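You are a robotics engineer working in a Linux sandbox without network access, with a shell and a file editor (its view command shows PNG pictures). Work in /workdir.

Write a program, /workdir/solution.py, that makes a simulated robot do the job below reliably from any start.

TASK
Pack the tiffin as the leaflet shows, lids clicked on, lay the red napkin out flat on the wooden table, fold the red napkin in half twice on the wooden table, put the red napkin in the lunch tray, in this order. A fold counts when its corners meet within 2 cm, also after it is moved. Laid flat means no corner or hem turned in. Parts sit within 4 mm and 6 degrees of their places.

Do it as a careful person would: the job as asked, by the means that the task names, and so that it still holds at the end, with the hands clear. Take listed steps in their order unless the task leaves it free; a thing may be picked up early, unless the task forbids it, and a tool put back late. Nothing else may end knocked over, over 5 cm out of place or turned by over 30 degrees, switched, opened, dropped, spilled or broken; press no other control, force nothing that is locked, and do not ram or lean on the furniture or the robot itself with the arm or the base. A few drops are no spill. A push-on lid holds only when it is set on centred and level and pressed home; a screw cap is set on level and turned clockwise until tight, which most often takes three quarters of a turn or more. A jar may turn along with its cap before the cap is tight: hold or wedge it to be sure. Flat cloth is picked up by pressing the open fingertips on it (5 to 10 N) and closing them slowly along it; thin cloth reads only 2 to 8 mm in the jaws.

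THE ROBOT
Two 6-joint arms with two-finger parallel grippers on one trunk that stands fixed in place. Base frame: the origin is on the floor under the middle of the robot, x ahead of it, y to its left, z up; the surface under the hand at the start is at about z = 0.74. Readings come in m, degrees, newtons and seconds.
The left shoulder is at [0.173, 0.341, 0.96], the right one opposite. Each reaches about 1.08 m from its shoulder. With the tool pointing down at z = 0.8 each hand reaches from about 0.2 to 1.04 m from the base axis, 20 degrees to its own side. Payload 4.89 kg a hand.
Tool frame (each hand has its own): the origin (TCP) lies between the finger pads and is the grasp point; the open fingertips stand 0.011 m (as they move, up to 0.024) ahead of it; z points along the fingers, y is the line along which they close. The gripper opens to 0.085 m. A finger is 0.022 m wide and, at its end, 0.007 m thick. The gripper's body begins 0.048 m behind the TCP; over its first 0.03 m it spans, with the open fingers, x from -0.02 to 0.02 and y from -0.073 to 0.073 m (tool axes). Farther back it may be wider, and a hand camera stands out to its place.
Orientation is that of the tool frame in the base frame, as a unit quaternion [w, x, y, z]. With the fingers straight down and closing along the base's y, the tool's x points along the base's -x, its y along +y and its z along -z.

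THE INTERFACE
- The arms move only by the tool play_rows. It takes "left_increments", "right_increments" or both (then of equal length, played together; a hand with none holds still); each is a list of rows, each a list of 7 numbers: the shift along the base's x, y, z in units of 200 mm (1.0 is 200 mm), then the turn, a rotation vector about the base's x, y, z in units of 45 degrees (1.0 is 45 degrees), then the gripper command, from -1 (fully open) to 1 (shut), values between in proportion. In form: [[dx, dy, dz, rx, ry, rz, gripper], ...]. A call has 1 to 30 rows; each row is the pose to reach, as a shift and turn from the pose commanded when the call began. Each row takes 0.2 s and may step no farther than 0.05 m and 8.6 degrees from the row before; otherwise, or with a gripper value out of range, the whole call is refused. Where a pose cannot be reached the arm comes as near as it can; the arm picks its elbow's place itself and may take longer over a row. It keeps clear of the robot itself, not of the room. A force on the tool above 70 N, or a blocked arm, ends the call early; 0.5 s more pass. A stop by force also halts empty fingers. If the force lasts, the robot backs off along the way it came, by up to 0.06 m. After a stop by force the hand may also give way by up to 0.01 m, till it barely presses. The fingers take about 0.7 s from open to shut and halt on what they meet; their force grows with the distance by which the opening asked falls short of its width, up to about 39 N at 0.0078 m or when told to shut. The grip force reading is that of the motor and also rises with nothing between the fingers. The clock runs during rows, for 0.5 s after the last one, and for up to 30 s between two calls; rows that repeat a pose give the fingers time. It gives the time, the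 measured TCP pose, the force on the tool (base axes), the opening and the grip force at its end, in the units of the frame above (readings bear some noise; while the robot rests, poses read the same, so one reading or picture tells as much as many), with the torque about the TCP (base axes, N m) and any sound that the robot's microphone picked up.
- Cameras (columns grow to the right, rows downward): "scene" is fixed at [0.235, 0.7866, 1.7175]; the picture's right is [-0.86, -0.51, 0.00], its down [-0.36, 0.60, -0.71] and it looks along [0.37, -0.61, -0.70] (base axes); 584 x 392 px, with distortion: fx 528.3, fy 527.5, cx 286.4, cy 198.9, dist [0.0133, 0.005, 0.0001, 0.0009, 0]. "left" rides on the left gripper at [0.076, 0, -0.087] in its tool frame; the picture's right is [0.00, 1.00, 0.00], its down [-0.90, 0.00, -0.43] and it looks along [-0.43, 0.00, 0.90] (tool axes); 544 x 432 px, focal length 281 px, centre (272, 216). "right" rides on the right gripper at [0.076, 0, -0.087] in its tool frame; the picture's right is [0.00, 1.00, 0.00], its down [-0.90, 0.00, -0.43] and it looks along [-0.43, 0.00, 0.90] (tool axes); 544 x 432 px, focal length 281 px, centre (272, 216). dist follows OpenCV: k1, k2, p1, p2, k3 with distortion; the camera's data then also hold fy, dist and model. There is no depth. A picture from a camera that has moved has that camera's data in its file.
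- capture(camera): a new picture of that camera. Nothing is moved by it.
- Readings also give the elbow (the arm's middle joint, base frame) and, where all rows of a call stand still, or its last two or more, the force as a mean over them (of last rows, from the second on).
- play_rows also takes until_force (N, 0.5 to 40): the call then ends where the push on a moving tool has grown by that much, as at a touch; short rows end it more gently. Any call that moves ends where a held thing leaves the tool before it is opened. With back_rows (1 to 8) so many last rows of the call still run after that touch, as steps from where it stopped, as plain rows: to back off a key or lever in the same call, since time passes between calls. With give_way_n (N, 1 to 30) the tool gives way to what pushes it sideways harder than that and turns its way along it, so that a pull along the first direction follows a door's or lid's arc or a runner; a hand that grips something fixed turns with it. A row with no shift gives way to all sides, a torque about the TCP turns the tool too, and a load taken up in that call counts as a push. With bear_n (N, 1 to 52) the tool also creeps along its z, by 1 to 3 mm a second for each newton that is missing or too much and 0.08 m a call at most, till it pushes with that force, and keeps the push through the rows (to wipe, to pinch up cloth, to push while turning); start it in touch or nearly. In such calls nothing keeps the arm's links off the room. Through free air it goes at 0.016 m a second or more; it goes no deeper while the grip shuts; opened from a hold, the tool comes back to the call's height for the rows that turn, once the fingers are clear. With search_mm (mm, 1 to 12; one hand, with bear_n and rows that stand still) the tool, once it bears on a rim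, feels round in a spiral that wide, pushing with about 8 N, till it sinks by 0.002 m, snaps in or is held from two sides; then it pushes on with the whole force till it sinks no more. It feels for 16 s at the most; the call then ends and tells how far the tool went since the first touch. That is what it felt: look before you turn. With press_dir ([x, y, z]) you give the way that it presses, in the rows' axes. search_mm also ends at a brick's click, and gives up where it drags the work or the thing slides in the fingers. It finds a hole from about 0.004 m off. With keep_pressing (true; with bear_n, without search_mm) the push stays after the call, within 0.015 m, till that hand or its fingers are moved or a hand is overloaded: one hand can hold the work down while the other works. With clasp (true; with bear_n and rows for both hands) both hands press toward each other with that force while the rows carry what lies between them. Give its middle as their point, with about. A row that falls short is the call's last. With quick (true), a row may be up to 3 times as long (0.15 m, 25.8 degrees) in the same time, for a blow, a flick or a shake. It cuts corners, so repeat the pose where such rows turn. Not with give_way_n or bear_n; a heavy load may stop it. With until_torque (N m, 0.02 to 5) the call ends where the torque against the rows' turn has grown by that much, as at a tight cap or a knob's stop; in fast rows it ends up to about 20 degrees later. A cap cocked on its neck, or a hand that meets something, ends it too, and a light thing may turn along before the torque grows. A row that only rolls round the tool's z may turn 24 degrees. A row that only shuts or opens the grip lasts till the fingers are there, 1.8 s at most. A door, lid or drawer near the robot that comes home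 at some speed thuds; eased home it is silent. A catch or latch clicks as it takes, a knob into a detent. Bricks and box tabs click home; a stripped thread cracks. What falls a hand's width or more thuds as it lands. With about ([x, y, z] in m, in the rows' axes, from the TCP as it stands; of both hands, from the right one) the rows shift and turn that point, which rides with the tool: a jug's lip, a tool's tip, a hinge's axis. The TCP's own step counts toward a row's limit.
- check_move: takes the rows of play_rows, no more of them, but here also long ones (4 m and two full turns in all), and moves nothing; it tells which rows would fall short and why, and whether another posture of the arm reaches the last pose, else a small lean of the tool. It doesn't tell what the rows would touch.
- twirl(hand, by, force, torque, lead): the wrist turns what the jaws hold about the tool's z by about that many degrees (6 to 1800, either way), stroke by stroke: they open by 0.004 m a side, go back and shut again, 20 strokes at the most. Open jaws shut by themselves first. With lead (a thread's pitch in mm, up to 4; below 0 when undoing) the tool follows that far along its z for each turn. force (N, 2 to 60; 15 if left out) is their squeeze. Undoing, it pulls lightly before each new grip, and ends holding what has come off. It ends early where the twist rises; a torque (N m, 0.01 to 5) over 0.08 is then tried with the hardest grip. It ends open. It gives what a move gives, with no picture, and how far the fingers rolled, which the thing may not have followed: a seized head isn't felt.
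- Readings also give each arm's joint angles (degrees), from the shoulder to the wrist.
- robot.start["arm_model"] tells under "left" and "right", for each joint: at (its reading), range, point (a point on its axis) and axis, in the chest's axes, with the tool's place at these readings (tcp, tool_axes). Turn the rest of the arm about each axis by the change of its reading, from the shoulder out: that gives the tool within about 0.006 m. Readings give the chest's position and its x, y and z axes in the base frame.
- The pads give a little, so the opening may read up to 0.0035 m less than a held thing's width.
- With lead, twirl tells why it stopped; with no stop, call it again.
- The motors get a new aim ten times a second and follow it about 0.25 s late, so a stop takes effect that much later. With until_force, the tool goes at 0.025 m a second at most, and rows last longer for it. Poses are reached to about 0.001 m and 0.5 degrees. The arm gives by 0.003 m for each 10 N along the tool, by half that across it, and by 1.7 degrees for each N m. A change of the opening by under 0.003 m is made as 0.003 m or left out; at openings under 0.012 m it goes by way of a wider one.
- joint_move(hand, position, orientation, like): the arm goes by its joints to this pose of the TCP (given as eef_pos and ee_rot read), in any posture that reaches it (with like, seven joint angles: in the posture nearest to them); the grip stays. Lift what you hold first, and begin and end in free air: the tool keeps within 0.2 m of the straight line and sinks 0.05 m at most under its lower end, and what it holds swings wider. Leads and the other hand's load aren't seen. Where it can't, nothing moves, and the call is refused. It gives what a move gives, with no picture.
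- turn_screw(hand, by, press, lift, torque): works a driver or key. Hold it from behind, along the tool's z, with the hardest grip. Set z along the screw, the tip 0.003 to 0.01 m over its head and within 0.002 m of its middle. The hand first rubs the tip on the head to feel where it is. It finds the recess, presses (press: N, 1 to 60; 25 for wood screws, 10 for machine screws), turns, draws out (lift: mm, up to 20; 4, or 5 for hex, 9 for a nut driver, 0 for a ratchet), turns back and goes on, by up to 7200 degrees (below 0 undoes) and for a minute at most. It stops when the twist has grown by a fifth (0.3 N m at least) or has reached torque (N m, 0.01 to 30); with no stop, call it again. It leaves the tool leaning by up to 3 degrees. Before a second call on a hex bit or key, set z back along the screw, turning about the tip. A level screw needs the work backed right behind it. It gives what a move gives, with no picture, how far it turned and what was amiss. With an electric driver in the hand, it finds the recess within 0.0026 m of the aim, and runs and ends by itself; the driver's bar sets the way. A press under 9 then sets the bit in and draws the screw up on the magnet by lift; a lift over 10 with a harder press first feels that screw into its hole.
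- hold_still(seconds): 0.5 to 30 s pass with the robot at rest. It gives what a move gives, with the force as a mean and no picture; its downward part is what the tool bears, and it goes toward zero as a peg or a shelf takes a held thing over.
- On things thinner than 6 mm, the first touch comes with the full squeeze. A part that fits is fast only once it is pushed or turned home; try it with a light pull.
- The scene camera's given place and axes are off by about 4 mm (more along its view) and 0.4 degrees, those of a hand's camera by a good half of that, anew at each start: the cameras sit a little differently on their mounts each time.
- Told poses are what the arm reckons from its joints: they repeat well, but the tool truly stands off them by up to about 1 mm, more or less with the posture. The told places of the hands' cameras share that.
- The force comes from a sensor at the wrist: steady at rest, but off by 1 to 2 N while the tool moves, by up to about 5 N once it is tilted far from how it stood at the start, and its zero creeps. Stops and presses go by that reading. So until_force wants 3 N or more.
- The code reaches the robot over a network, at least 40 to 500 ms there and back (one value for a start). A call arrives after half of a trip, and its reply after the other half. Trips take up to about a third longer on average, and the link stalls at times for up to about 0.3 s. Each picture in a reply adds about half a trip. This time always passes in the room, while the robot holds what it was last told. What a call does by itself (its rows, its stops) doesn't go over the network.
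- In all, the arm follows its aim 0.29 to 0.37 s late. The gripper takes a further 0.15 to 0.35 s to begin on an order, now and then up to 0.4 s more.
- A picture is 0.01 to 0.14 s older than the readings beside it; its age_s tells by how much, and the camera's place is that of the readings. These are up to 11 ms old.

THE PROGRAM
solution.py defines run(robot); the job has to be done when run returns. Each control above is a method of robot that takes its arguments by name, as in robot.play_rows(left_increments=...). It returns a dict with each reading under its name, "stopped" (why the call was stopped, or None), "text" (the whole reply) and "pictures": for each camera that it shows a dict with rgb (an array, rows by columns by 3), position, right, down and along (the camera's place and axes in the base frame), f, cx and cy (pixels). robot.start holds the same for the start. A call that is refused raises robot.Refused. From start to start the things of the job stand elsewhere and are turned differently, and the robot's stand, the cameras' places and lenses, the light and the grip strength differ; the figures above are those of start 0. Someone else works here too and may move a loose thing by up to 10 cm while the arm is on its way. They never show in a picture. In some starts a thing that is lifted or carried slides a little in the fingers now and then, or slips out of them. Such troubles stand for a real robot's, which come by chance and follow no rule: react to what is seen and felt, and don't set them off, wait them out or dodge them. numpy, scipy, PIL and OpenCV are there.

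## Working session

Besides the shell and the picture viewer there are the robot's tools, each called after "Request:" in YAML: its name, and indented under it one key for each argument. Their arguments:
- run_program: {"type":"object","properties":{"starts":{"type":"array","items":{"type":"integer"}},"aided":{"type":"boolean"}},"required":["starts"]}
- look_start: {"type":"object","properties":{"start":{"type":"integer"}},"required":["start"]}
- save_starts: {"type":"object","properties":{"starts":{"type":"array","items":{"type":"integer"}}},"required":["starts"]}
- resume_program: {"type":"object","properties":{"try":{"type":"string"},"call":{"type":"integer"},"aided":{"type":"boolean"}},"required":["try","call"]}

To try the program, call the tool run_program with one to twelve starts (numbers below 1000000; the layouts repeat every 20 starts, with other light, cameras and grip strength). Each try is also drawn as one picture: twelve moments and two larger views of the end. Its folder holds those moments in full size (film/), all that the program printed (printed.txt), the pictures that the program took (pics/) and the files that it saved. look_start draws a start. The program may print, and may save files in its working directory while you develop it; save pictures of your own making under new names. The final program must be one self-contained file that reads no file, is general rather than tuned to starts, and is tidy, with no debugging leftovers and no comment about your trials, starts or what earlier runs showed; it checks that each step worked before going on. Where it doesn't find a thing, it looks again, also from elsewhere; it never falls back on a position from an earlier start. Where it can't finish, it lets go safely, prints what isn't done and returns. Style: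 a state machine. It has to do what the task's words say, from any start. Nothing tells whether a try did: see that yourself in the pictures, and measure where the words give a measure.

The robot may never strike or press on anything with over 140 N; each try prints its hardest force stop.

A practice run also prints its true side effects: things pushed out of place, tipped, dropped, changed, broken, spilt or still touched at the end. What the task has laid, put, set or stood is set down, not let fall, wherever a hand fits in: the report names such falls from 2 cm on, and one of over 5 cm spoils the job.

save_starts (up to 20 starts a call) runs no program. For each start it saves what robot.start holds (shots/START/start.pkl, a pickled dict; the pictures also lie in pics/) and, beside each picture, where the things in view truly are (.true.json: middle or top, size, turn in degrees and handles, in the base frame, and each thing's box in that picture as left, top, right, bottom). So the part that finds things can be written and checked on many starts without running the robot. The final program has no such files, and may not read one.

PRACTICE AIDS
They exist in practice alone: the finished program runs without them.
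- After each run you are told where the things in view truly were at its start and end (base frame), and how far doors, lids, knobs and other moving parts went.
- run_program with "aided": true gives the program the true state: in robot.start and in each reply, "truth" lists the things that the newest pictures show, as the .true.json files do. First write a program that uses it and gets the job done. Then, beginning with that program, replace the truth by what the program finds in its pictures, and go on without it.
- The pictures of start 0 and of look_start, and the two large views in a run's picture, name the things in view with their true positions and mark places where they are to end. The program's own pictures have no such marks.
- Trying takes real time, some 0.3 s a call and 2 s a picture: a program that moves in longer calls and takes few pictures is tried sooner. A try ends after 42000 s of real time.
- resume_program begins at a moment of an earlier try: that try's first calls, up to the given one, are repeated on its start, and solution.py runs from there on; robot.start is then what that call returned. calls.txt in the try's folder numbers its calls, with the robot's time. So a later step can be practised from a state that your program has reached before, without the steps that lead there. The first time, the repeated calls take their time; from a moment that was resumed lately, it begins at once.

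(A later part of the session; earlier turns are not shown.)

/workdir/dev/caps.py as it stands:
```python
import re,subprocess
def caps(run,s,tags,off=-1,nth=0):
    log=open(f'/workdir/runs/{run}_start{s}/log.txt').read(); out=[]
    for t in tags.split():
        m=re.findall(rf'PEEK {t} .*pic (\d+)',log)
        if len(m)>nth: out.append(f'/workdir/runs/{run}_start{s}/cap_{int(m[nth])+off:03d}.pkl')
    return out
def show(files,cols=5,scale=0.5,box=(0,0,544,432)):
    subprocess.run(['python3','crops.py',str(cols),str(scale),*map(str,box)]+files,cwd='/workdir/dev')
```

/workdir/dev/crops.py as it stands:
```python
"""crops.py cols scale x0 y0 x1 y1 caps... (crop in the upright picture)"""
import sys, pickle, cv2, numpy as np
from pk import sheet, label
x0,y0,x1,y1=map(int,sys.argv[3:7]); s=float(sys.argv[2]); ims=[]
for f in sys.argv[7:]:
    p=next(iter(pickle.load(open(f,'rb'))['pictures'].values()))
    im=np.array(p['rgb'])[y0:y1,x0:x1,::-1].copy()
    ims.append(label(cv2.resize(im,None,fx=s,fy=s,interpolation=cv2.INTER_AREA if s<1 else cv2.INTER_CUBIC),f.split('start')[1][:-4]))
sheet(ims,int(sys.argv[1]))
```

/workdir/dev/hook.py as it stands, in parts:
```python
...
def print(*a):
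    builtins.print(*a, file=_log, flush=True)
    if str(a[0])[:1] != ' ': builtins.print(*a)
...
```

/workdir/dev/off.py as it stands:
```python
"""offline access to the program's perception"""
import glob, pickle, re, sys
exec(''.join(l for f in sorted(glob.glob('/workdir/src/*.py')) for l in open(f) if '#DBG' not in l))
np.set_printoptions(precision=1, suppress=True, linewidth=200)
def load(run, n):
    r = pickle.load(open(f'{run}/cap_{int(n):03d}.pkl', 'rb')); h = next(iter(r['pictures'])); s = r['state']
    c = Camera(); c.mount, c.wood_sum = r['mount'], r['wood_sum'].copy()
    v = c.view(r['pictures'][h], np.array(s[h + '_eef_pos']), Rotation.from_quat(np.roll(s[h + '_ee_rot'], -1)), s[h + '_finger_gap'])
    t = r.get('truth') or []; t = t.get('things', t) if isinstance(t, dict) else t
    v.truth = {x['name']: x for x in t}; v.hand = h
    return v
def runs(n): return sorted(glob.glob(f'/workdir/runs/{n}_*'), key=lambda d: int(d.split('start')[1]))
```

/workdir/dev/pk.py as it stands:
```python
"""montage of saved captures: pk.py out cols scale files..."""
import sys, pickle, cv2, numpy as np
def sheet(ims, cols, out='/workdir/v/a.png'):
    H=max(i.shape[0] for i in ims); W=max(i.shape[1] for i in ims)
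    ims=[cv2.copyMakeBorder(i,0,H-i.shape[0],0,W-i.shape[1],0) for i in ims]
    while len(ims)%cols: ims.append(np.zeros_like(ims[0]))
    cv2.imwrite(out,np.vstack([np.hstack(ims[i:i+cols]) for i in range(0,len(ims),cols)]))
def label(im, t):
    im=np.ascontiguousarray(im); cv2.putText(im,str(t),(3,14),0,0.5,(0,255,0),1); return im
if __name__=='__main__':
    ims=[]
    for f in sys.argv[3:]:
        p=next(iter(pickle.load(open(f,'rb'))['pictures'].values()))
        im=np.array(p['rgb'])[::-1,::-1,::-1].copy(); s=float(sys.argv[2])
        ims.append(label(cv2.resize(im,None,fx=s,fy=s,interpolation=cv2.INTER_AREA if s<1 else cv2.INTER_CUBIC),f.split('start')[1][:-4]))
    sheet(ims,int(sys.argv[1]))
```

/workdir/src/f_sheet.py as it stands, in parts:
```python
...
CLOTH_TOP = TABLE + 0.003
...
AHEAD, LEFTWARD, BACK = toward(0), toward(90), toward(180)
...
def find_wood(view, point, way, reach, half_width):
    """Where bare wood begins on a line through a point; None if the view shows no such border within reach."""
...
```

```bash
cd /workdir; sed -n '/STATE PUT_PART/,$p' runs/069_start10/log.txt | grep -E 'mayo|While|pic|thud|land|t=.*g=0.0[345]' | cut -c1-190 | sed 's/ e=\[[^]]*\]//' | head -64
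```

```text
  pic 11 left
  pic 12 left
  measure mayo tub [523.8 447.5 771.8] tilt 18.2 share 0.82 ERR [-0.8  0.1 -1.5] truetilt 19
  pic 13 left
  follow [-0.9 -0.3  0.3] mayo tub [522.9 447.2 772.1] tilt 18.6 share 0.80 ERR [-1.7 -0.  -1.2] truetilt 19
      t=81.1 l p=[0.5213, 0.4483, 0.7783] F=[-1.0, 0.7, 0.6] g=0.044/18.1    
      t=82.9 l p=[0.5211, 0.4479, 0.8427] F=[-0.5, 1.3, -0.7] g=0.044/18.0    
      t=85.2 l p=[0.5831, 0.3605, 0.8426] F=[-0.9, -0.2, -0.5] g=0.044/17.9    
      t=89.8 l p=[0.5834, 0.3605, 0.782] F=[-0.4, 0.3, -0.1] g=0.044/17.7 {'until_force': 4.0}   row 18 (left hand): the force on the tool changed by as much as was asked;
      t=92.4 l p=[0.5835, 0.3605, 0.782] F=[-0.5, 0.4, 0.4] g=0.052/0.0    
      t=94.6 l p=[0.5834, 0.3603, 0.8228] F=[0.3, -0.1, -0.8] g=0.052/0.0    
      t=95.8 l p=[0.5832, 0.3604, 0.8435] F=[-0.6, 0.0, -0.6] g=0.052/0.0    
  pic 14 left
  pic 15 left
  measure mayo tub [583.7 360.6 774.2] tilt 1.8 share 1.00 ERR [-0.9 -0.6 -1.8] truetilt 0
  pic 16 left
  follow [-0.4 -0.4 -0.6] mayo tub [583.3 360.2 775.4] tilt 0.2 share 0.98 ERR [-1.7 -0.8 -0.6] truetilt 0
      t=110.8 l p=[0.5839, 0.3601, 0.7836] F=[-0.1, 0.1, 0.6] g=0.044/18.3    
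      t=112.6 l p=[0.5839, 0.3603, 0.8442] F=[-0.7, 0.0, -1.2] g=0.044/18.2    
      t=114.5 l p=[0.6626, 0.289, 0.8442] F=[0.1, 0.5, 0.0] g=0.0396/0.0    row 6 (left hand): the held thing left the tool; the commanded pose is now 
      t=115.9 l p=[0.6784, 0.2739, 0.8438] F=[-0.8, -0.2, -0.2] g=0.0396/0.0    
While putting a part in the tiffin: the mayo tub slipped out of the fingers
      t=118.2 l p=[0.6783, 0.2741, 0.8937] F=[-0.5, 0.0, -0.4] g=0.0396/0.1    
  pic 17 left
  pic 18 left
  pic 19 left
  pic 20 left
  measure mayo tub [595.5 336.5 773.5] tilt 2.9 share 0.82 ERR [-2.1 -0.2 -2.5] truetilt 180
      t=138.8 l p=[0.5956, 0.3368, 0.831] F=[-1.0, 0.3, 0.4] g=0.0592/0.1    
      t=141.9 l p=[0.5959, 0.3368, 0.7807] F=[-0.1, -0.5, 0.7] g=0.0592/0.0 {'until_force': 4.0}   
  pic 21 left
  follow [-0.2 -0.9 -1.2] mayo tub [595.4 335.6 772.3] tilt 0.3 share 0.48 ERR [-1.6 -1.4 -3.7] truetilt 180
      t=145.1 l p=[0.596, 0.3369, 0.7811] F=[-0.3, -0.3, 0.7] g=0.044/18.6    
      t=146.9 l p=[0.5954, 0.3368, 0.8437] F=[-0.7, 0.0, -0.5] g=0.0436/17.9    
      t=148.9 l p=[0.6787, 0.2757, 0.8438] F=[0.3, 0.3, -0.1] g=0.0396/0.2    row 6 (left hand): the held thing left the tool; the commanded pose is now 
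      t=150.1 l p=[0.6793, 0.2747, 0.8437] F=[-0.2, 0.2, -0.5] g=0.0396/0.0    
While putting a part in the tiffin: the mayo tub slipped out of the fingers
      t=152.2 l p=[0.6789, 0.2742, 0.8936] F=[0.0, -0.1, 0.1] g=0.0396/0.0    
  pic 22 left
  pic 23 left
  pic 24 left
  pic 25 left
  pic 26 left
  pic 27 left
  measure mayo tub [694.  258.4 788.1] tilt 3.1 share 1.00 ERR [-0.4  0.  -1.8] truetilt 0
  pic 28 left
  follow [-0.2 -0.5  1.1] mayo tub [693.7 257.9 789.2] tilt 0.5 share 1.00 ERR [-1.2  0.1 -0.8] truetilt 0
While putting a part in the tiffin: the mayo tub is not between the fingers
  pic 29 left
  pic 30 left
  pic 31 left
  pic 32 left
  measure mayo tub [693.8 258.6 788.2] tilt 4.0 share 0.97 ERR [-0.5 -0.  -1.8] truetilt 0
  pic 33 left
  follow [-1.2  0.2  1.1] mayo tub [692.6 258.8 789.3] tilt 0.5 share 1.00 ERR [-1.3 -0.1 -0.7] truetilt 0
While putting a part in the tiffin: the mayo tub is not between the fingers
  pic 34 left
  pic 35 left
  pic 36 left
  pic 37 left
  measure mayo tub [692.9 259.6 788.6] tilt 2.0 share 1.00 ERR [-0.6  0.5 -1.4] truetilt 0
  pic 38 left
  follow [-0.  -0.5  0.4] mayo tub [692.9 259.1 789. ] tilt 0.5 share 1.00 ERR [-1.1  0.2 -1. ] truetilt 0
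While putting a part in the tiffin: the mayo tub is not between the fingers
```

```bash
cd /workdir/dev; python3 -c "
from caps import *
show(sum([caps('069',s,'shut land off',o) for s in (17,19,13,49) for o in (-1,0)],[]),6,1.1,(160,110,400,330))"; cd ..; grep -c 'slipped out' runs/*/log.txt runs/*/printed.txt 2>/dev/null | grep -v ':0' | grep printed
```

```text
runs/022_start28/printed.txt:1
runs/023_start0/printed.txt:1
runs/063_start32/printed.txt:1
runs/069_start10/printed.txt:2
```

View /workdir/v/a.png

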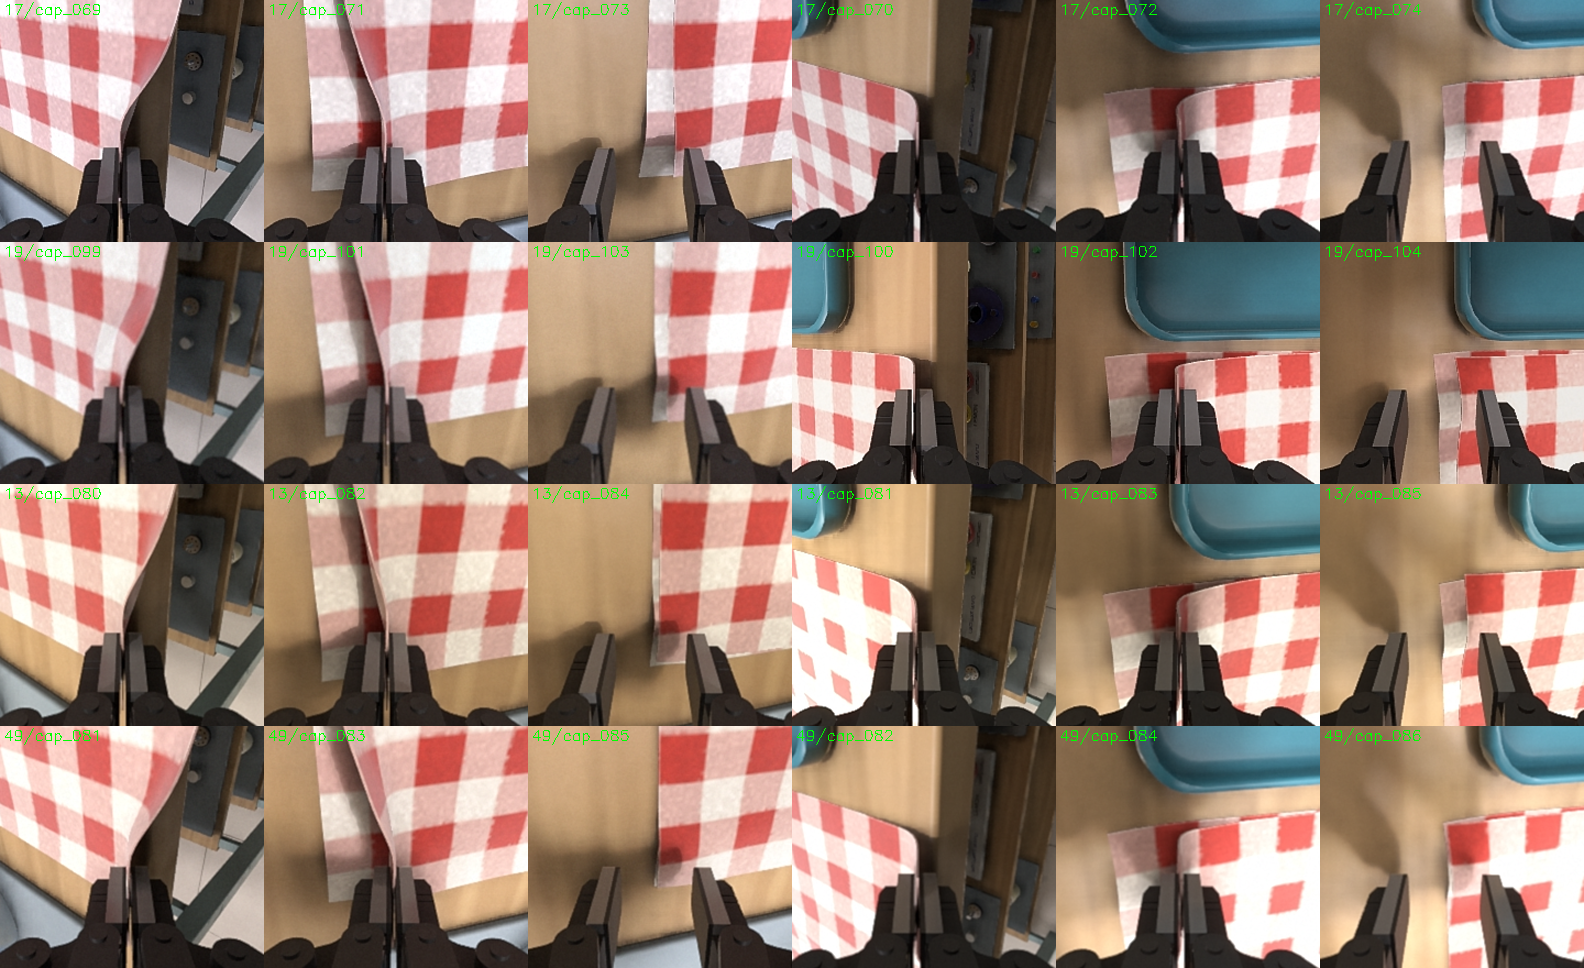

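```bash
cd /workdir/dev; cat > t9.py <<'E'
from off import *
E = [[], []]
for d in runs('065') + runs('068') + runs('069'):
    log = open(d + '/log.txt').read()
    if ' STATE FOLD' not in log: continue
    lane, edge = map(float, re.search(r'lane (\S+) edge (\S+)', log).groups())
    parts = log.split(' STATE FOLD'); out = []
    for k in range(len(parts) - 1):
        m = re.findall(r'SEEN (\S+) (\S+) .*TRUE (\S+) (\S+) (\S+) (\S+) top', parts[k])[-1]
        c = [np.array(x.split(','), float) for x in m]; b = (0, 1) if k == 0 else (1, 2)
        l = re.search(r'PEEK land (\S+) (\S+) (\S+) (\S+) .*pic (\d+)', parts[k + 1])
        if not l: continue
        t = [np.array(l[i].split(','), float) for i in range(1, 5)]
        es = [c[0][0] - c[2 + b[0]][0], c[1 - k][0] - c[2 + b[1]][0]]
        for j in range(2 - k):
            v = load(d, int(l[5]) - 1 + j)
            p = np.array([edge + c[j][0] / 1000, lane + c[j][1] / 1000 + (-0.05 if j == 0 and k == 0 else -0.01 if j == 0 else 0.012), CLOTH_TOP])
            w = find_wood(v, p, AHEAD, 0.025, 0.025 if j == 0 and k == 0 else 0.008)
            es.append(np.nan if w is None else (w[0] - edge) * 1000 - t[b[j]][0])
        E[k].append(es); out.append(np.array(es))
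    print(d[14:], *out, round(edge * 1000) % 50)
for e in E: e = np.array(e); print(np.nanmean(e, 0), np.nanstd(e, 0), np.nanstd(e[:, 0] - e[:, 1]))
E
python3 t9.py | tail -37
```

```text
065_start0 [-2. -5. -2.  1.] [-1. -1.  1.] 49
065_start1 [-1. -5. -2. -2.] [2. 2. 2.] 2
065_start2 [-3. -4. -3.  1.] [-1.  0.  0.] 1
065_start3 [-3. -7. -3. -3.] [ 0. -2.  1.] 1
065_start4 [-5. -6. -2. -1.] [ 1. -3.  0.] 0
065_start5 [-4. -6. -2. -3.] [ 2. -3.  4.] 1
065_start6 [-3. -3. -1. -1.] [1. 0. 2.] 2
065_start7 [-2. -6. -1. -3.] [ 1. -3. -0.] 0
065_start9 [-4. -6. -2. -2.] [-2. -2.  1.] 1
065_start10 [-6. -7. -3. -2.] [-1. -3.  1.] 49
065_start11 [-3. -6. -3.  1.] [ 1. -3.  1.] 1
065_start12 [-3. -7. -1. -1.] [ 1. -3.  1.] 1
068_start3 [-2. -4. -4. -3.] 1
068_start4 [-6. -6. -3.  0.] [ 2. -2.  1.] 0
068_start5 [-3. -5. -2. -2.] [-2.  1. -1.] 1
068_start7 [-5. -4. -2. -3.] [1. 4. 1.] 0
068_start9 [ 0. -3.  1. -4.] [-1. -1.  0.] 1
068_start10 [-7. -6. -6. -1.] [-4. -4. -0.] 49
068_start11 [-4. -5. -2.  2.] [ 1. -1.  1.] 1
068_start12 [-3. -4.  0. -1.] [-1.  0.  1.] 1
068_start30 [-8. -5. -3. -0.] [-2. -2. -0.] 0
068_start50 [-8. -7. -3. -4.] [-1. -3.  1.] 0
068_start70 [-12.  -5.  -7.  -1.] [-6. -4.  0.] 0
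068_start90 [-2. -5. -3. -3.] 2
069_start13 [-4. -5. -1. -1.] [-1. -4.  1.] 0
069_start15 [-7. -3. -2. -2.] [1. 0. 1.] 2
069_start17 [-8. -5. -4. -2.] [-4. -4. -0.] 0
069_start18 [-6. -7. -2. -2.] [-4. -5. -1.] 49
069_start19 [-2. -6. -1. -1.] [-1.  1.  0.] 1
069_start21 [-3. -6.  2.  1.] [ 3. -1.  5.] 1
069_start22 [-6. -5. -3. -1.] [-3. -3.  0.] 0
069_start27 [-5. -5. -2.  0.] [-2. -4. -1.] 0
069_start44 [-4. -7. -3.  0.] [-4. -5. -0.] 0
069_start49 [-4. -4. -3. -2.] [0. 1. 1.] 1
069_start50 [-5. -8. -2. -3.] [-3. -4.  1.] 49
[-4.4 -5.4 -2.3 -1.4] [2.4 1.2 1.6 1.5] 2.495710605933995
[-0.8 -1.8  0.8] [2.1 2.1 1.2] 2.1246725021767396
```

```bash
cd /workdir; sed -n '/pic 27 left/,/pic 33 left/p' runs/069_start10/log.txt | grep -E 'until' | cut -c1-200; cd dev; python3 crops.py 4 0.7 0 0 544 432 ../runs/069_start10/cap_0{19,20,21,26,27,28,33,15}.pkl; cd ..; grep -h 'slipped out' runs/*/printed.txt; cat src/c_rims.py
```

```text
      t=178.8 l p=[0.6942, 0.258, 0.811] e=[ 0.2 -0.4 15.7] F=[0.6, -0.5, -0.1] g=0.0604/0.0 {'until_force': 4.0}   row 10 (left hand): the force on the tool changed by as much as was asked; 
      t=203.5 l p=[0.6941, 0.2586, 0.811] e=[ 0.3 -0.  15.7] F=[-0.1, 0.2, -0.2] g=0.06/0.0 {'until_force': 4.0}   row 10 (left hand): the force on the tool changed by as much as was asked; 
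pack the tiffin: the mayo tub slipped out of the fingers
pack the tiffin: the cutlet tin slipped out of the fingers
While putting a part in the tiffin: the tiffin lid slipped out of the fingers
While putting a part in the tiffin: the mayo tub slipped out of the fingers
While putting a part in the tiffin: the mayo tub slipped out of the fingers
# ---------------------------------------------------------------- finding the tiffin's parts

@dataclass
class Disc:
    """Where a round part is: the middle of its rim and the way its axis points."""
    centre: np.ndarray
    axis: np.ndarray

    @property
    def tilt(self):
        return float(np.degrees(np.arccos(min(self.axis[2], 1.0))))

    def spokes(self, count):
        angles = np.linspace(0, 2 * np.pi, count, endpoint=False)
        return swing(UP, self.axis).apply(np.column_stack([np.cos(angles), np.sin(angles), 0 * angles]))

    def numbers(self):
        return np.r_[self.centre, self.axis[:2] / self.axis[2]]

    @staticmethod
    def of(numbers):
        return Disc(np.array(numbers[:3]), unit([numbers[3], numbers[4], 1.0]))


def bright_line(channel):
    return lambda inside, on, outside: channel(on) - (channel(inside) + channel(outside)) / 2


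def bright_face(channel):
    return lambda inside, on, outside: channel(inside) - channel(outside)


def any_border(inside, on, outside):
    return np.abs(inside - outside).max(-1)


@dataclass(frozen=True)
class Circle:
    """A round edge of a part."""
    radius: float
    edge: Callable      # how much the colours inside, on and outside it look like this edge
    width: float = 0.0  # how far to each side those colours are taken, at the least


@dataclass(frozen=True)
class Part:
    name: str
    radius: float       # of its rim
    height: float       # of that rim over the part's foot
    circles: tuple      # the edges that are traced
    cue: Callable       # what the rim looks like from afar
    suits: Callable     # whether the colours at fractions of the radius are this part's
    lean: float         # the greatest tilt that is looked for


STEEL_RIM = (Circle(0.0518, any_border), Circle(0.0494, any_border))
TIN = Part('bottom tin', 0.0507, 0.046, STEEL_RIM, bright_line(white),
           lambda band: band(orange, 0, 0.8, 75) < 32 and band(navy, 0, 0.5, 95) < 30, 12)
TUB = Part('mayo tub', 0.0205, 0.028, (Circle(0.02045, bright_line(yellow), 0.0022),), bright_line(yellow),
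           lambda band: band(lemon, 0.95, 1.05) > 15 and band(lemon, 0, 0.6) > -15, 30)
TUB_LID = Part('tub lid', 0.0255, 0.012, (Circle(0.0256, bright_face(white)),), bright_face(white),
               lambda band: band(white, 0, 0.85, 5) > max(100, 0.6 * band(grey, 0, 0.85, 80))
               and band(lemon, 0, 0.9, 70) < 15, 30)
RING = Part('cooling ring', 0.047, 0.019, (Circle(0.0469, bright_face(cyan), 0.0015),), bright_face(cyan),
            lambda band: band(cyan, 0.7, 0.95, 75) > 40, 18)
SUNK_RING = Part('cooling ring', 0.046, 0.019, (Circle(0.0453, bright_face(blue)),), bright_face(blue),
                 lambda band: band(cyan, 0.7, 0.95, 75) > 20, 6)
CUTLET_TIN = Part('cutlet tin', 0.0507, 0.050, STEEL_RIM, bright_line(white),
                  lambda band: band(orange, 0, 0.8, 75) > 32, 12)
LID = Part('tiffin lid', 0.052, 0.0085, (Circle(0.052, any_border),), any_border,
           lambda band: band(navy, 0, 0.5, 90) > 30, 12)
EDGE_CONTRAST = 6.0


def pixel_size(view, point):
    return length(view.origin - point) / view.picture['f']


def colours_suit(view, part, disc):
    def band(channel, inner, outer, percentile=50):
        radii = part.radius * np.sqrt(np.linspace(inner ** 2, outer ** 2, 6))
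        values = channel(view.colours(disc.centre + radii[:, None, None] * disc.spokes(24)))
        return np.nanpercentile(values, percentile) if np.isfinite(values).any() else np.nan
    return bool(part.suits(band))


def likely_places(view, part, around, reach, most=4):
    """Spots within reach of a point that have rim-like edges all round them, the best first."""
    step = 0.002
    grid = plan_grid(around, reach + part.radius + 0.01, step)
    slack = cv2.getStructuringElement(cv2.MORPH_ELLIPSE, (3, 3))
    plan, width = view.colours(grid), max(0.0022, 1.8 * pixel_size(view, around))

    def shifted(image, offset):
        matrix = np.float32([[1, 0, -offset[1] / step], [0, 1, -offset[0] / step]])
        return cv2.warpAffine(image, matrix, grid.shape[:2], borderMode=cv2.BORDER_REPLICATE)

    votes = 0
    for spoke in Disc(around, UP).spokes(32):
        strength = part.cue(shifted(plan, -width * spoke), plan, shifted(plan, width * spoke))
        vote = np.nan_to_num(np.clip(strength / (3 * EDGE_CONTRAST), 0, 1), nan=0.25).astype(np.float32)
        votes = votes + shifted(cv2.dilate(vote, slack), part.radius * spoke) / 32
    votes = cv2.GaussianBlur(votes, (0, 0), 0.7) * (np.linalg.norm(grid - around, axis=-1) <= reach)
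    peaks = (votes == ndimage.maximum_filter(votes, 11)) & (votes > 0.3)
    places = (Disc(place, UP) for place in grid[peaks][np.argsort(-votes[peaks])])
    return [place for place in places if colours_suit(view, part, place)][:most]


def outline(view, circle, disc, count):
    """Points on an edge, and steps of one pixel across it."""
    spokes = disc.spokes(count)
    points = disc.centre + circle.radius * spokes
    pixels_per_mm = np.linalg.norm(view.pixels(points + 0.001 * spokes) - view.pixels(points), axis=-1)
    return points, 0.001 * spokes / pixels_per_mm[:, None]


def edge_strength(view, circle, points, across):
    across = across * np.maximum(1.3, circle.width / np.linalg.norm(across, axis=-1, keepdims=True))
    return circle.edge(view.colours(points - across), view.colours(points), view.colours(points + across))


def around_pose(guess, slack, step, lean, heights=(0.0,)):
    """Shifts and tilts of a guess."""
    centres = np.vstack([plan_grid(guess.centre + z * UP, slack, step).reshape(-1, 3) for z in heights])
    return centres, [guess.axis] + [turn(toward(way), tilt).apply(guess.axis) for tilt in np.arange(6, lean + 1, 6)
                                    for way in np.arange(0, 360, 60 if tilt < 10 else 30)]


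def likely_poses(views, part, centres, axes):
    """For each axis the middle that puts the part's outline best on edges; the best of these first."""
    scored, middle = [], centres.mean(0)
    for axis in axes:
        strengths = []
        for view, circle in itertools.product(views, part.circles):
            points, across = outline(view, circle, Disc(middle, axis), 32)
            strengths.append(edge_strength(view, circle, (centres - middle)[:, None] + points, across))
        votes = np.tanh(np.nan_to_num(np.hstack(strengths), nan=EDGE_CONTRAST) / (3 * EDGE_CONTRAST))
        scores = votes.mean(-1) - 0.05 * length(axis - axes[0])
        scored.append((scores.max(), Disc(centres[scores.argmax()], axis)))
    return [disc for _, disc in sorted(scored, key=lambda entry: -entry[0])]


def trace(view, part, disc):
    """The edges next to the part's outline: their pixels and radii, and at how many points they were sought."""
    offsets = np.linspace(-3, 3, 41)
    pixels, radii, sought = [], [], 0
    for circle in part.circles:
        points, across = outline(view, circle, disc, 60)
        probes = points[:, None] + offsets[:, None] * across[:, None]
        strength = edge_strength(view, circle, probes, across[:, None])
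        seen = np.isfinite(strength).all(-1)
        strength = ndimage.gaussian_filter1d(np.nan_to_num(strength), 3, mode='nearest')
        peaks = (strength == ndimage.maximum_filter1d(strength, 9)) & (strength > EDGE_CONTRAST) & (np.abs(offsets) < 2.6)
        good = seen & peaks.any(-1)
        pixels.append(view.pixels(probes[good, np.where(peaks, np.abs(offsets), np.inf)[good].argmin(-1)]))
        radii += [circle.radius] * good.sum()
        sought += max(seen.sum(), 0.55 * len(seen))
    return np.vstack(pixels), np.array(radii), sought


def misses(view, disc, traced):
    """By how many pixels the traced edges miss the outline of a part in this pose."""
    pixels, radii, _ = traced
    spokes = view.on_plane(pixels, disc.centre, disc.axis) - disc.centre
    lengths = np.linalg.norm(spokes, axis=-1)
    on_outline = view.pixels(disc.centre + spokes * (radii / lengths)[:, None])
    return np.sign(lengths - radii) * np.linalg.norm(pixels - on_outline, axis=-1)


def agreement(views, part, disc):
    """The share of the part's outline that lies on edges, in the view where that is least."""
    traces = [(view, trace(view, part, disc)) for view in views]
    return float(min(np.sum(np.abs(misses(view, disc, traced)) < 0.9) / traced[2] for view, traced in traces))


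def softened(errors):
    """Errors in pixels, weighed so that stray edges count for little."""
    return errors / np.sqrt(0.2 + 0.3 * errors ** 2)


def fit_pose(views, part, disc, prior=None, spread=(1, 1, 0.01, 1, 1)):
    """Fits the part's outline in all views. Gives its pose and how well the views agree with it."""
    expected = (prior or disc).numbers()
    for _ in range(3):
        traces = [(view, trace(view, part, disc)) for view in views]

        def errors(numbers):
            found = [softened(misses(view, Disc.of(numbers), traced)) for view, traced in traces]
            return np.concatenate(found + [(numbers - expected) / spread])

        disc = Disc.of(least_squares(errors, disc.numbers(), x_scale=[1, 1, 1, 30, 30], max_nfev=10).x)
    return disc, agreement(views, part, disc)


def best_fit(views, part, tries, spread, prior=None):
    """Fits from the likeliest of the middles and axes to try, and keeps the fit that agrees best."""
    fits = [fit_pose(views, part, disc, prior, spread) for disc in likely_poses(views, part, *tries)[:4]]
    return next(fit for fit in fits if fit[1] > max(share for _, share in fits) - 0.05)


def spot(view, part, around, reach):
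    """The part's pose as one picture shows it within reach of a point, and how well it fits; or None and zero."""
    best, best_share = None, 0.0
    for place in likely_places(view, part, around, reach):
        tries = around_pose(place, 0.005, max(0.001, pixel_size(view, around) * 0.8), part.lean)
        disc, share = best_fit([view], part, tries, (1, 1, 0.003, 0.1, 0.1))
        if share > max(best_share, 0.55) and disc.tilt < part.lean + 10 and colours_suit(view, part, disc):
            best, best_share = disc, share
    return best, best_share


def fit_mount(views, part, discs):
    """How the camera sits on the hand, from pictures of one part on the board taken from several sides."""
    spread = np.array([0.003] * 3 + [0.003] * 3)
    numbers = np.r_[np.zeros(6), np.mean([disc.numbers() for disc in discs], 0)]
    for _ in range(3):
        traces = [(view, trace(view, part, disc)) for view, disc in zip(views, discs)]

        def errors(trial):
            for view in views:
                view.remount(trial[:6])
            found = [softened(misses(view, Disc.of(trial[6:]), traced)) / 2 for view, traced in traces]
            return np.concatenate(found + [trial[:6] / spread, [(trial[8] - BOARD - part.height) / 0.0005]])

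        if not numbers[:6].any():
            # Where the views disagree about the part's middle gives a first guess at the camera's shift.
            rows = np.vstack([np.hstack([-view.axes, np.eye(3)[:, :2]]) for view in views])
            seen = np.concatenate([disc.centre - (BOARD + part.height) * UP for disc in discs])
            numbers[[0, 1, 2, 6, 7]], numbers[8] = np.linalg.lstsq(rows, seen, rcond=None)[0], BOARD + part.height
        numbers = least_squares(errors, numbers, x_scale=[1] * 9 + [30, 30]).x
        errors(numbers)
        discs = [Disc.of(numbers[6:])] * len(views)
    return numbers[:6], discs[0]
```

View /workdir/v/a.png

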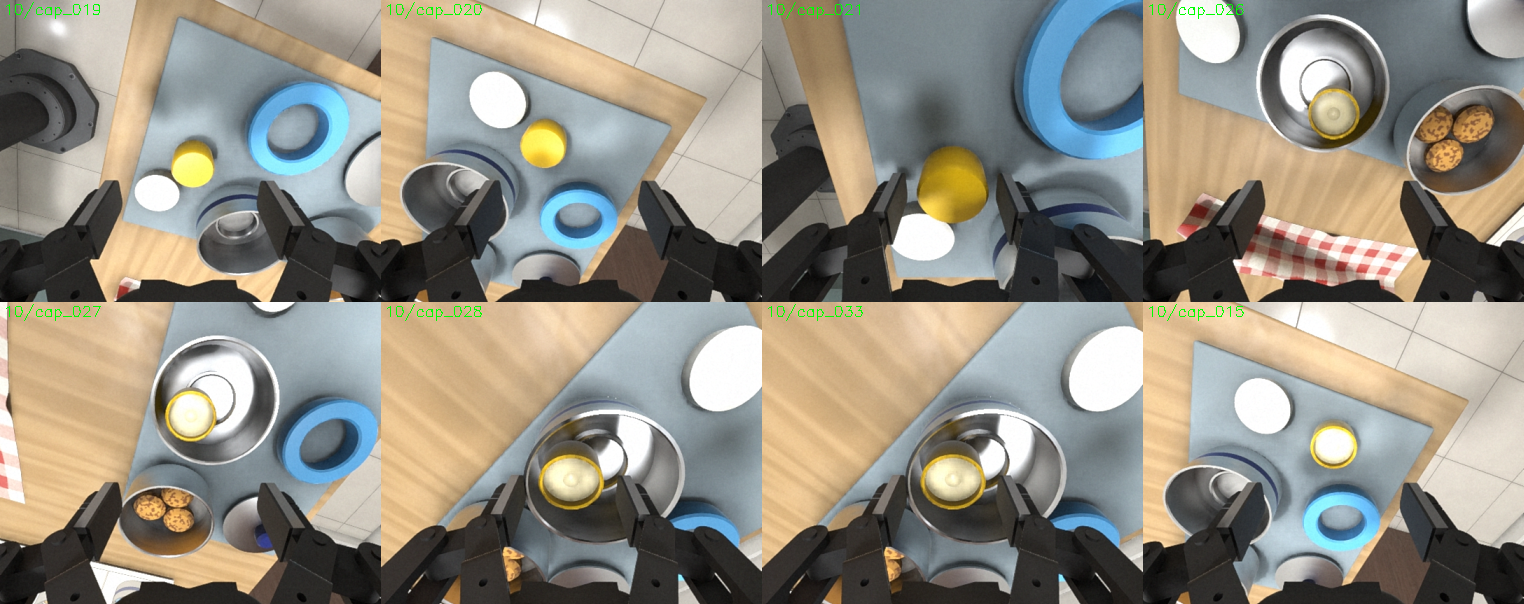

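```bash
cd /workdir && wc -l src/* && cat src/a_head.py src/d_rig.py
```

```text
   75 src/a_head.py
  120 src/b_view.py
  235 src/c_rims.py
  116 src/d_rig.py
  382 src/e_tiffin.py
  171 src/f_sheet.py
  124 src/g_cloth.py
  301 src/h_napkin.py
  174 src/z_run.py
 1698 total
"""Packs the tiffin, lays the napkin out flat, folds it twice and puts it in the tray.

Lengths are in metres and in the base frame, angles in degrees, forces in newtons.
"""
import collections
import contextlib
import enum
import itertools
from dataclasses import dataclass
from typing import Callable

import cv2
import numpy as np
from scipy import ndimage
from scipy.optimize import least_squares
from scipy.spatial.transform import Rotation

LEFT, RIGHT = 'left', 'right'
TABLE = 0.740
BOARD = TABLE + 0.008
OPEN = 0.085
UP = np.array([0.0, 0.0, 1.0])
ARM_BASES = {LEFT: np.array([0.06, 0.42]), RIGHT: np.array([0.06, -0.42])}


class Trouble(Exception):
    """A step did not work out."""


# ---------------------------------------------------------------- geometry

def at(point, z):
    return np.array([point[0], point[1], z], float)


def length(vector):
    return float(np.linalg.norm(vector))


def unit(vector):
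    return np.asarray(vector, float) / max(length(vector), 1e-9)


def heading(vector):
    return float(np.degrees(np.arctan2(vector[1], vector[0])))


def toward(angle):
    return np.array([np.cos(np.radians(angle)), np.sin(np.radians(angle)), 0.0])


def turn(axis, angle):
    return Rotation.from_rotvec(unit(axis) * angle, degrees=True)


def swing(start, end):
    """The shortest turn that takes one unit vector to another."""
    return turn(np.cross(start, end), np.degrees(np.arccos(np.clip(start @ end, -1, 1))))


def down(yaw=0.0):
    """Fingers straight down; at yaw 0 they close along y and the camera is on the robot's side."""
    return turn(UP, yaw) * turn([0, 1, 0], 180)


def tip_length(gap):
    """How far the fingertips stand ahead of the TCP at this opening."""
    return float(np.interp(gap, [0, 0.02, 0.04, 0.06, 0.073, OPEN], [0.024, 0.024, 0.0228, 0.0193, 0.0158, 0.011]))


def stretch(hand, point):
    """How far a point lies beyond the easy reach of a hand that points straight down."""
    return max(0.0, length(point[:2] - ARM_BASES[hand]) - 0.84)


# ---------------------------------------------------------------- moving the arms

@dataclass
class Pose:
    pos: np.ndarray
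    rot: Rotation
    gap: float

    def shifted(self, shift):
        return Pose(self.pos + shift, self.rot, self.gap)

    def at_height(self, z):
        return Pose(at(self.pos, z), self.rot, self.gap)

    def upright(self):
        return Pose(self.pos, swing(self.rot.apply(-UP), UP) * self.rot, self.gap)

    def opened(self, gap):
        return Pose(self.pos, self.rot, gap)


class Rig:
    """Moves the hands to absolute poses, and keeps the latest readings and sounds."""

    def __init__(self, robot):
        self.robot, self.readings = robot, robot.start
        self.cameras = {LEFT: Camera(), RIGHT: Camera()}
        self.aims = {hand: Pose(self.pos(hand), self.rot(hand), min(self.gap(hand), OPEN)) for hand in self.cameras}
        self.sounds = ''

    def pos(self, hand):
        return np.array(self.readings[hand + '_eef_pos'], float)

    def rot(self, hand):
        return Rotation.from_quat(np.roll(self.readings[hand + '_ee_rot'], -1))

    def gap(self, hand):
        return float(self.readings[hand + '_finger_gap'])

    def force(self, hand):
        return np.array(self.readings[hand + '_contact_force'], float)

    def here(self, hand):
        return Pose(self.pos(hand), self.rot(hand), self.aims[hand].gap)

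    def look(self, hand):
        reply = self.robot.capture(camera=hand)
        keep(self, hand, reply)  #DBG
        return self.cameras[hand].view(reply['pictures'][hand], self.pos(hand), self.rot(hand), self.gap(hand))

    def _row(self, hand, goal, share):
        aim = self.aims[hand]
        shift, twist = (goal.pos - aim.pos) / 0.2, (goal.rot * aim.rot.inv()).as_rotvec(degrees=True) / 45
        grip = 1 - 2 * (aim.gap + share * (goal.gap - aim.gap)) / OPEN
        return [float(value) for value in (*shift * share, *twist * share, np.clip(grip, -1, 1))]

    def first_in_reach(self, choices, goals_for):
        """The first choice whose goals the arms can reach from where they are."""
        for choice in choices:
            rows = {hand + '_increments': [self._row(hand, goal, share) for share in (0.5, 1)]
                    for hand, goal in goals_for(choice).items()}
            if 'fall short' not in self.robot.check_move(**rows)['text']:
                print(' PEEK choice', choice)  #DBG
                return choice
        raise Trouble('the place is out of reach')

    def play(self, goals, step=0.045, rows=1, hold=0, **options):
        """Moves the hands together on straight lines. Gives the reason if the robot stopped early."""
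        while True:
            count = rows
            for hand, goal in goals.items():
                angle = np.degrees((goal.rot * self.aims[hand].rot.inv()).magnitude())
                count = max(count, int(np.ceil(max(length(goal.pos - self.aims[hand].pos) / step, angle / 8.4))))
            now = min(count, 30 - hold)
            shares = [row / count for row in range(1, now + 1)] + [now / count] * hold
            self.readings = self.robot.play_rows(**options, **{
                hand + '_increments': [self._row(hand, goal, share) for share in shares] for hand, goal in goals.items()})
            self.sounds += str(self.readings.get('heard', ''))
            for hand, goal in goals.items():
                on_goal = length(self.pos(hand) - goal.pos) < 0.0015 and (self.rot(hand) * goal.rot.inv()).magnitude() < 0.015
                as_told = on_goal and not self.readings['stopped'] and 'bear_n' not in options
                self.aims[hand] = goal if as_told else self.here(hand).opened(goal.gap)
            played(self, goals, options)  #DBG
            if self.readings['stopped'] or now == count:
                return self.readings['stopped']

    def move(self, goals, step=0.045, within=0.004):
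        """Moves through free air and makes sure that the hands arrive."""
        for _ in range(3):
            stopped = self.play(goals, step)
            if stopped and 'left the tool' not in stopped:
                raise Trouble('a hand met something on its way')
            if not stopped and all(length(self.pos(hand) - goal.pos) < within for hand, goal in goals.items()):
                return
        raise Trouble('a hand cannot get to where it should')

    def travel(self, goals, clear, step=0.045, within=0.004):
        """Goes up to a clear height, across, and down again."""
        low = {hand: self.aims[hand].at_height(clear) for hand in goals if self.pos(hand)[2] < clear - 0.01}
        if low:
            self.move(low, min(step, 0.03), within=max(within, 0.03))
        if any(goal.pos[2] < clear - 0.01 for goal in goals.values()):
            self.move({hand: goal.at_height(max(goal.pos[2], clear)) for hand, goal in goals.items()}, step, 0.05)
        self.move(goals, step, within)

    def feel(self, goals, force=4.0, step=0.004):
        """Moves slowly until the goal or a touch. Says whether it touched."""
        return bool(self.play(goals, step, until_force=force))

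    def grip(self, hands, gap, rows=1, **options):
        self.play({hand: self.aims[hand].opened(gap) for hand in hands}, rows=rows, hold=1, **options)

    def press(self, hands, force, rows=5, **options):
        self.play({hand: self.aims[hand] for hand in hands}, rows=rows, bear_n=force, press_dir=[0, 0, -1], **options)
```

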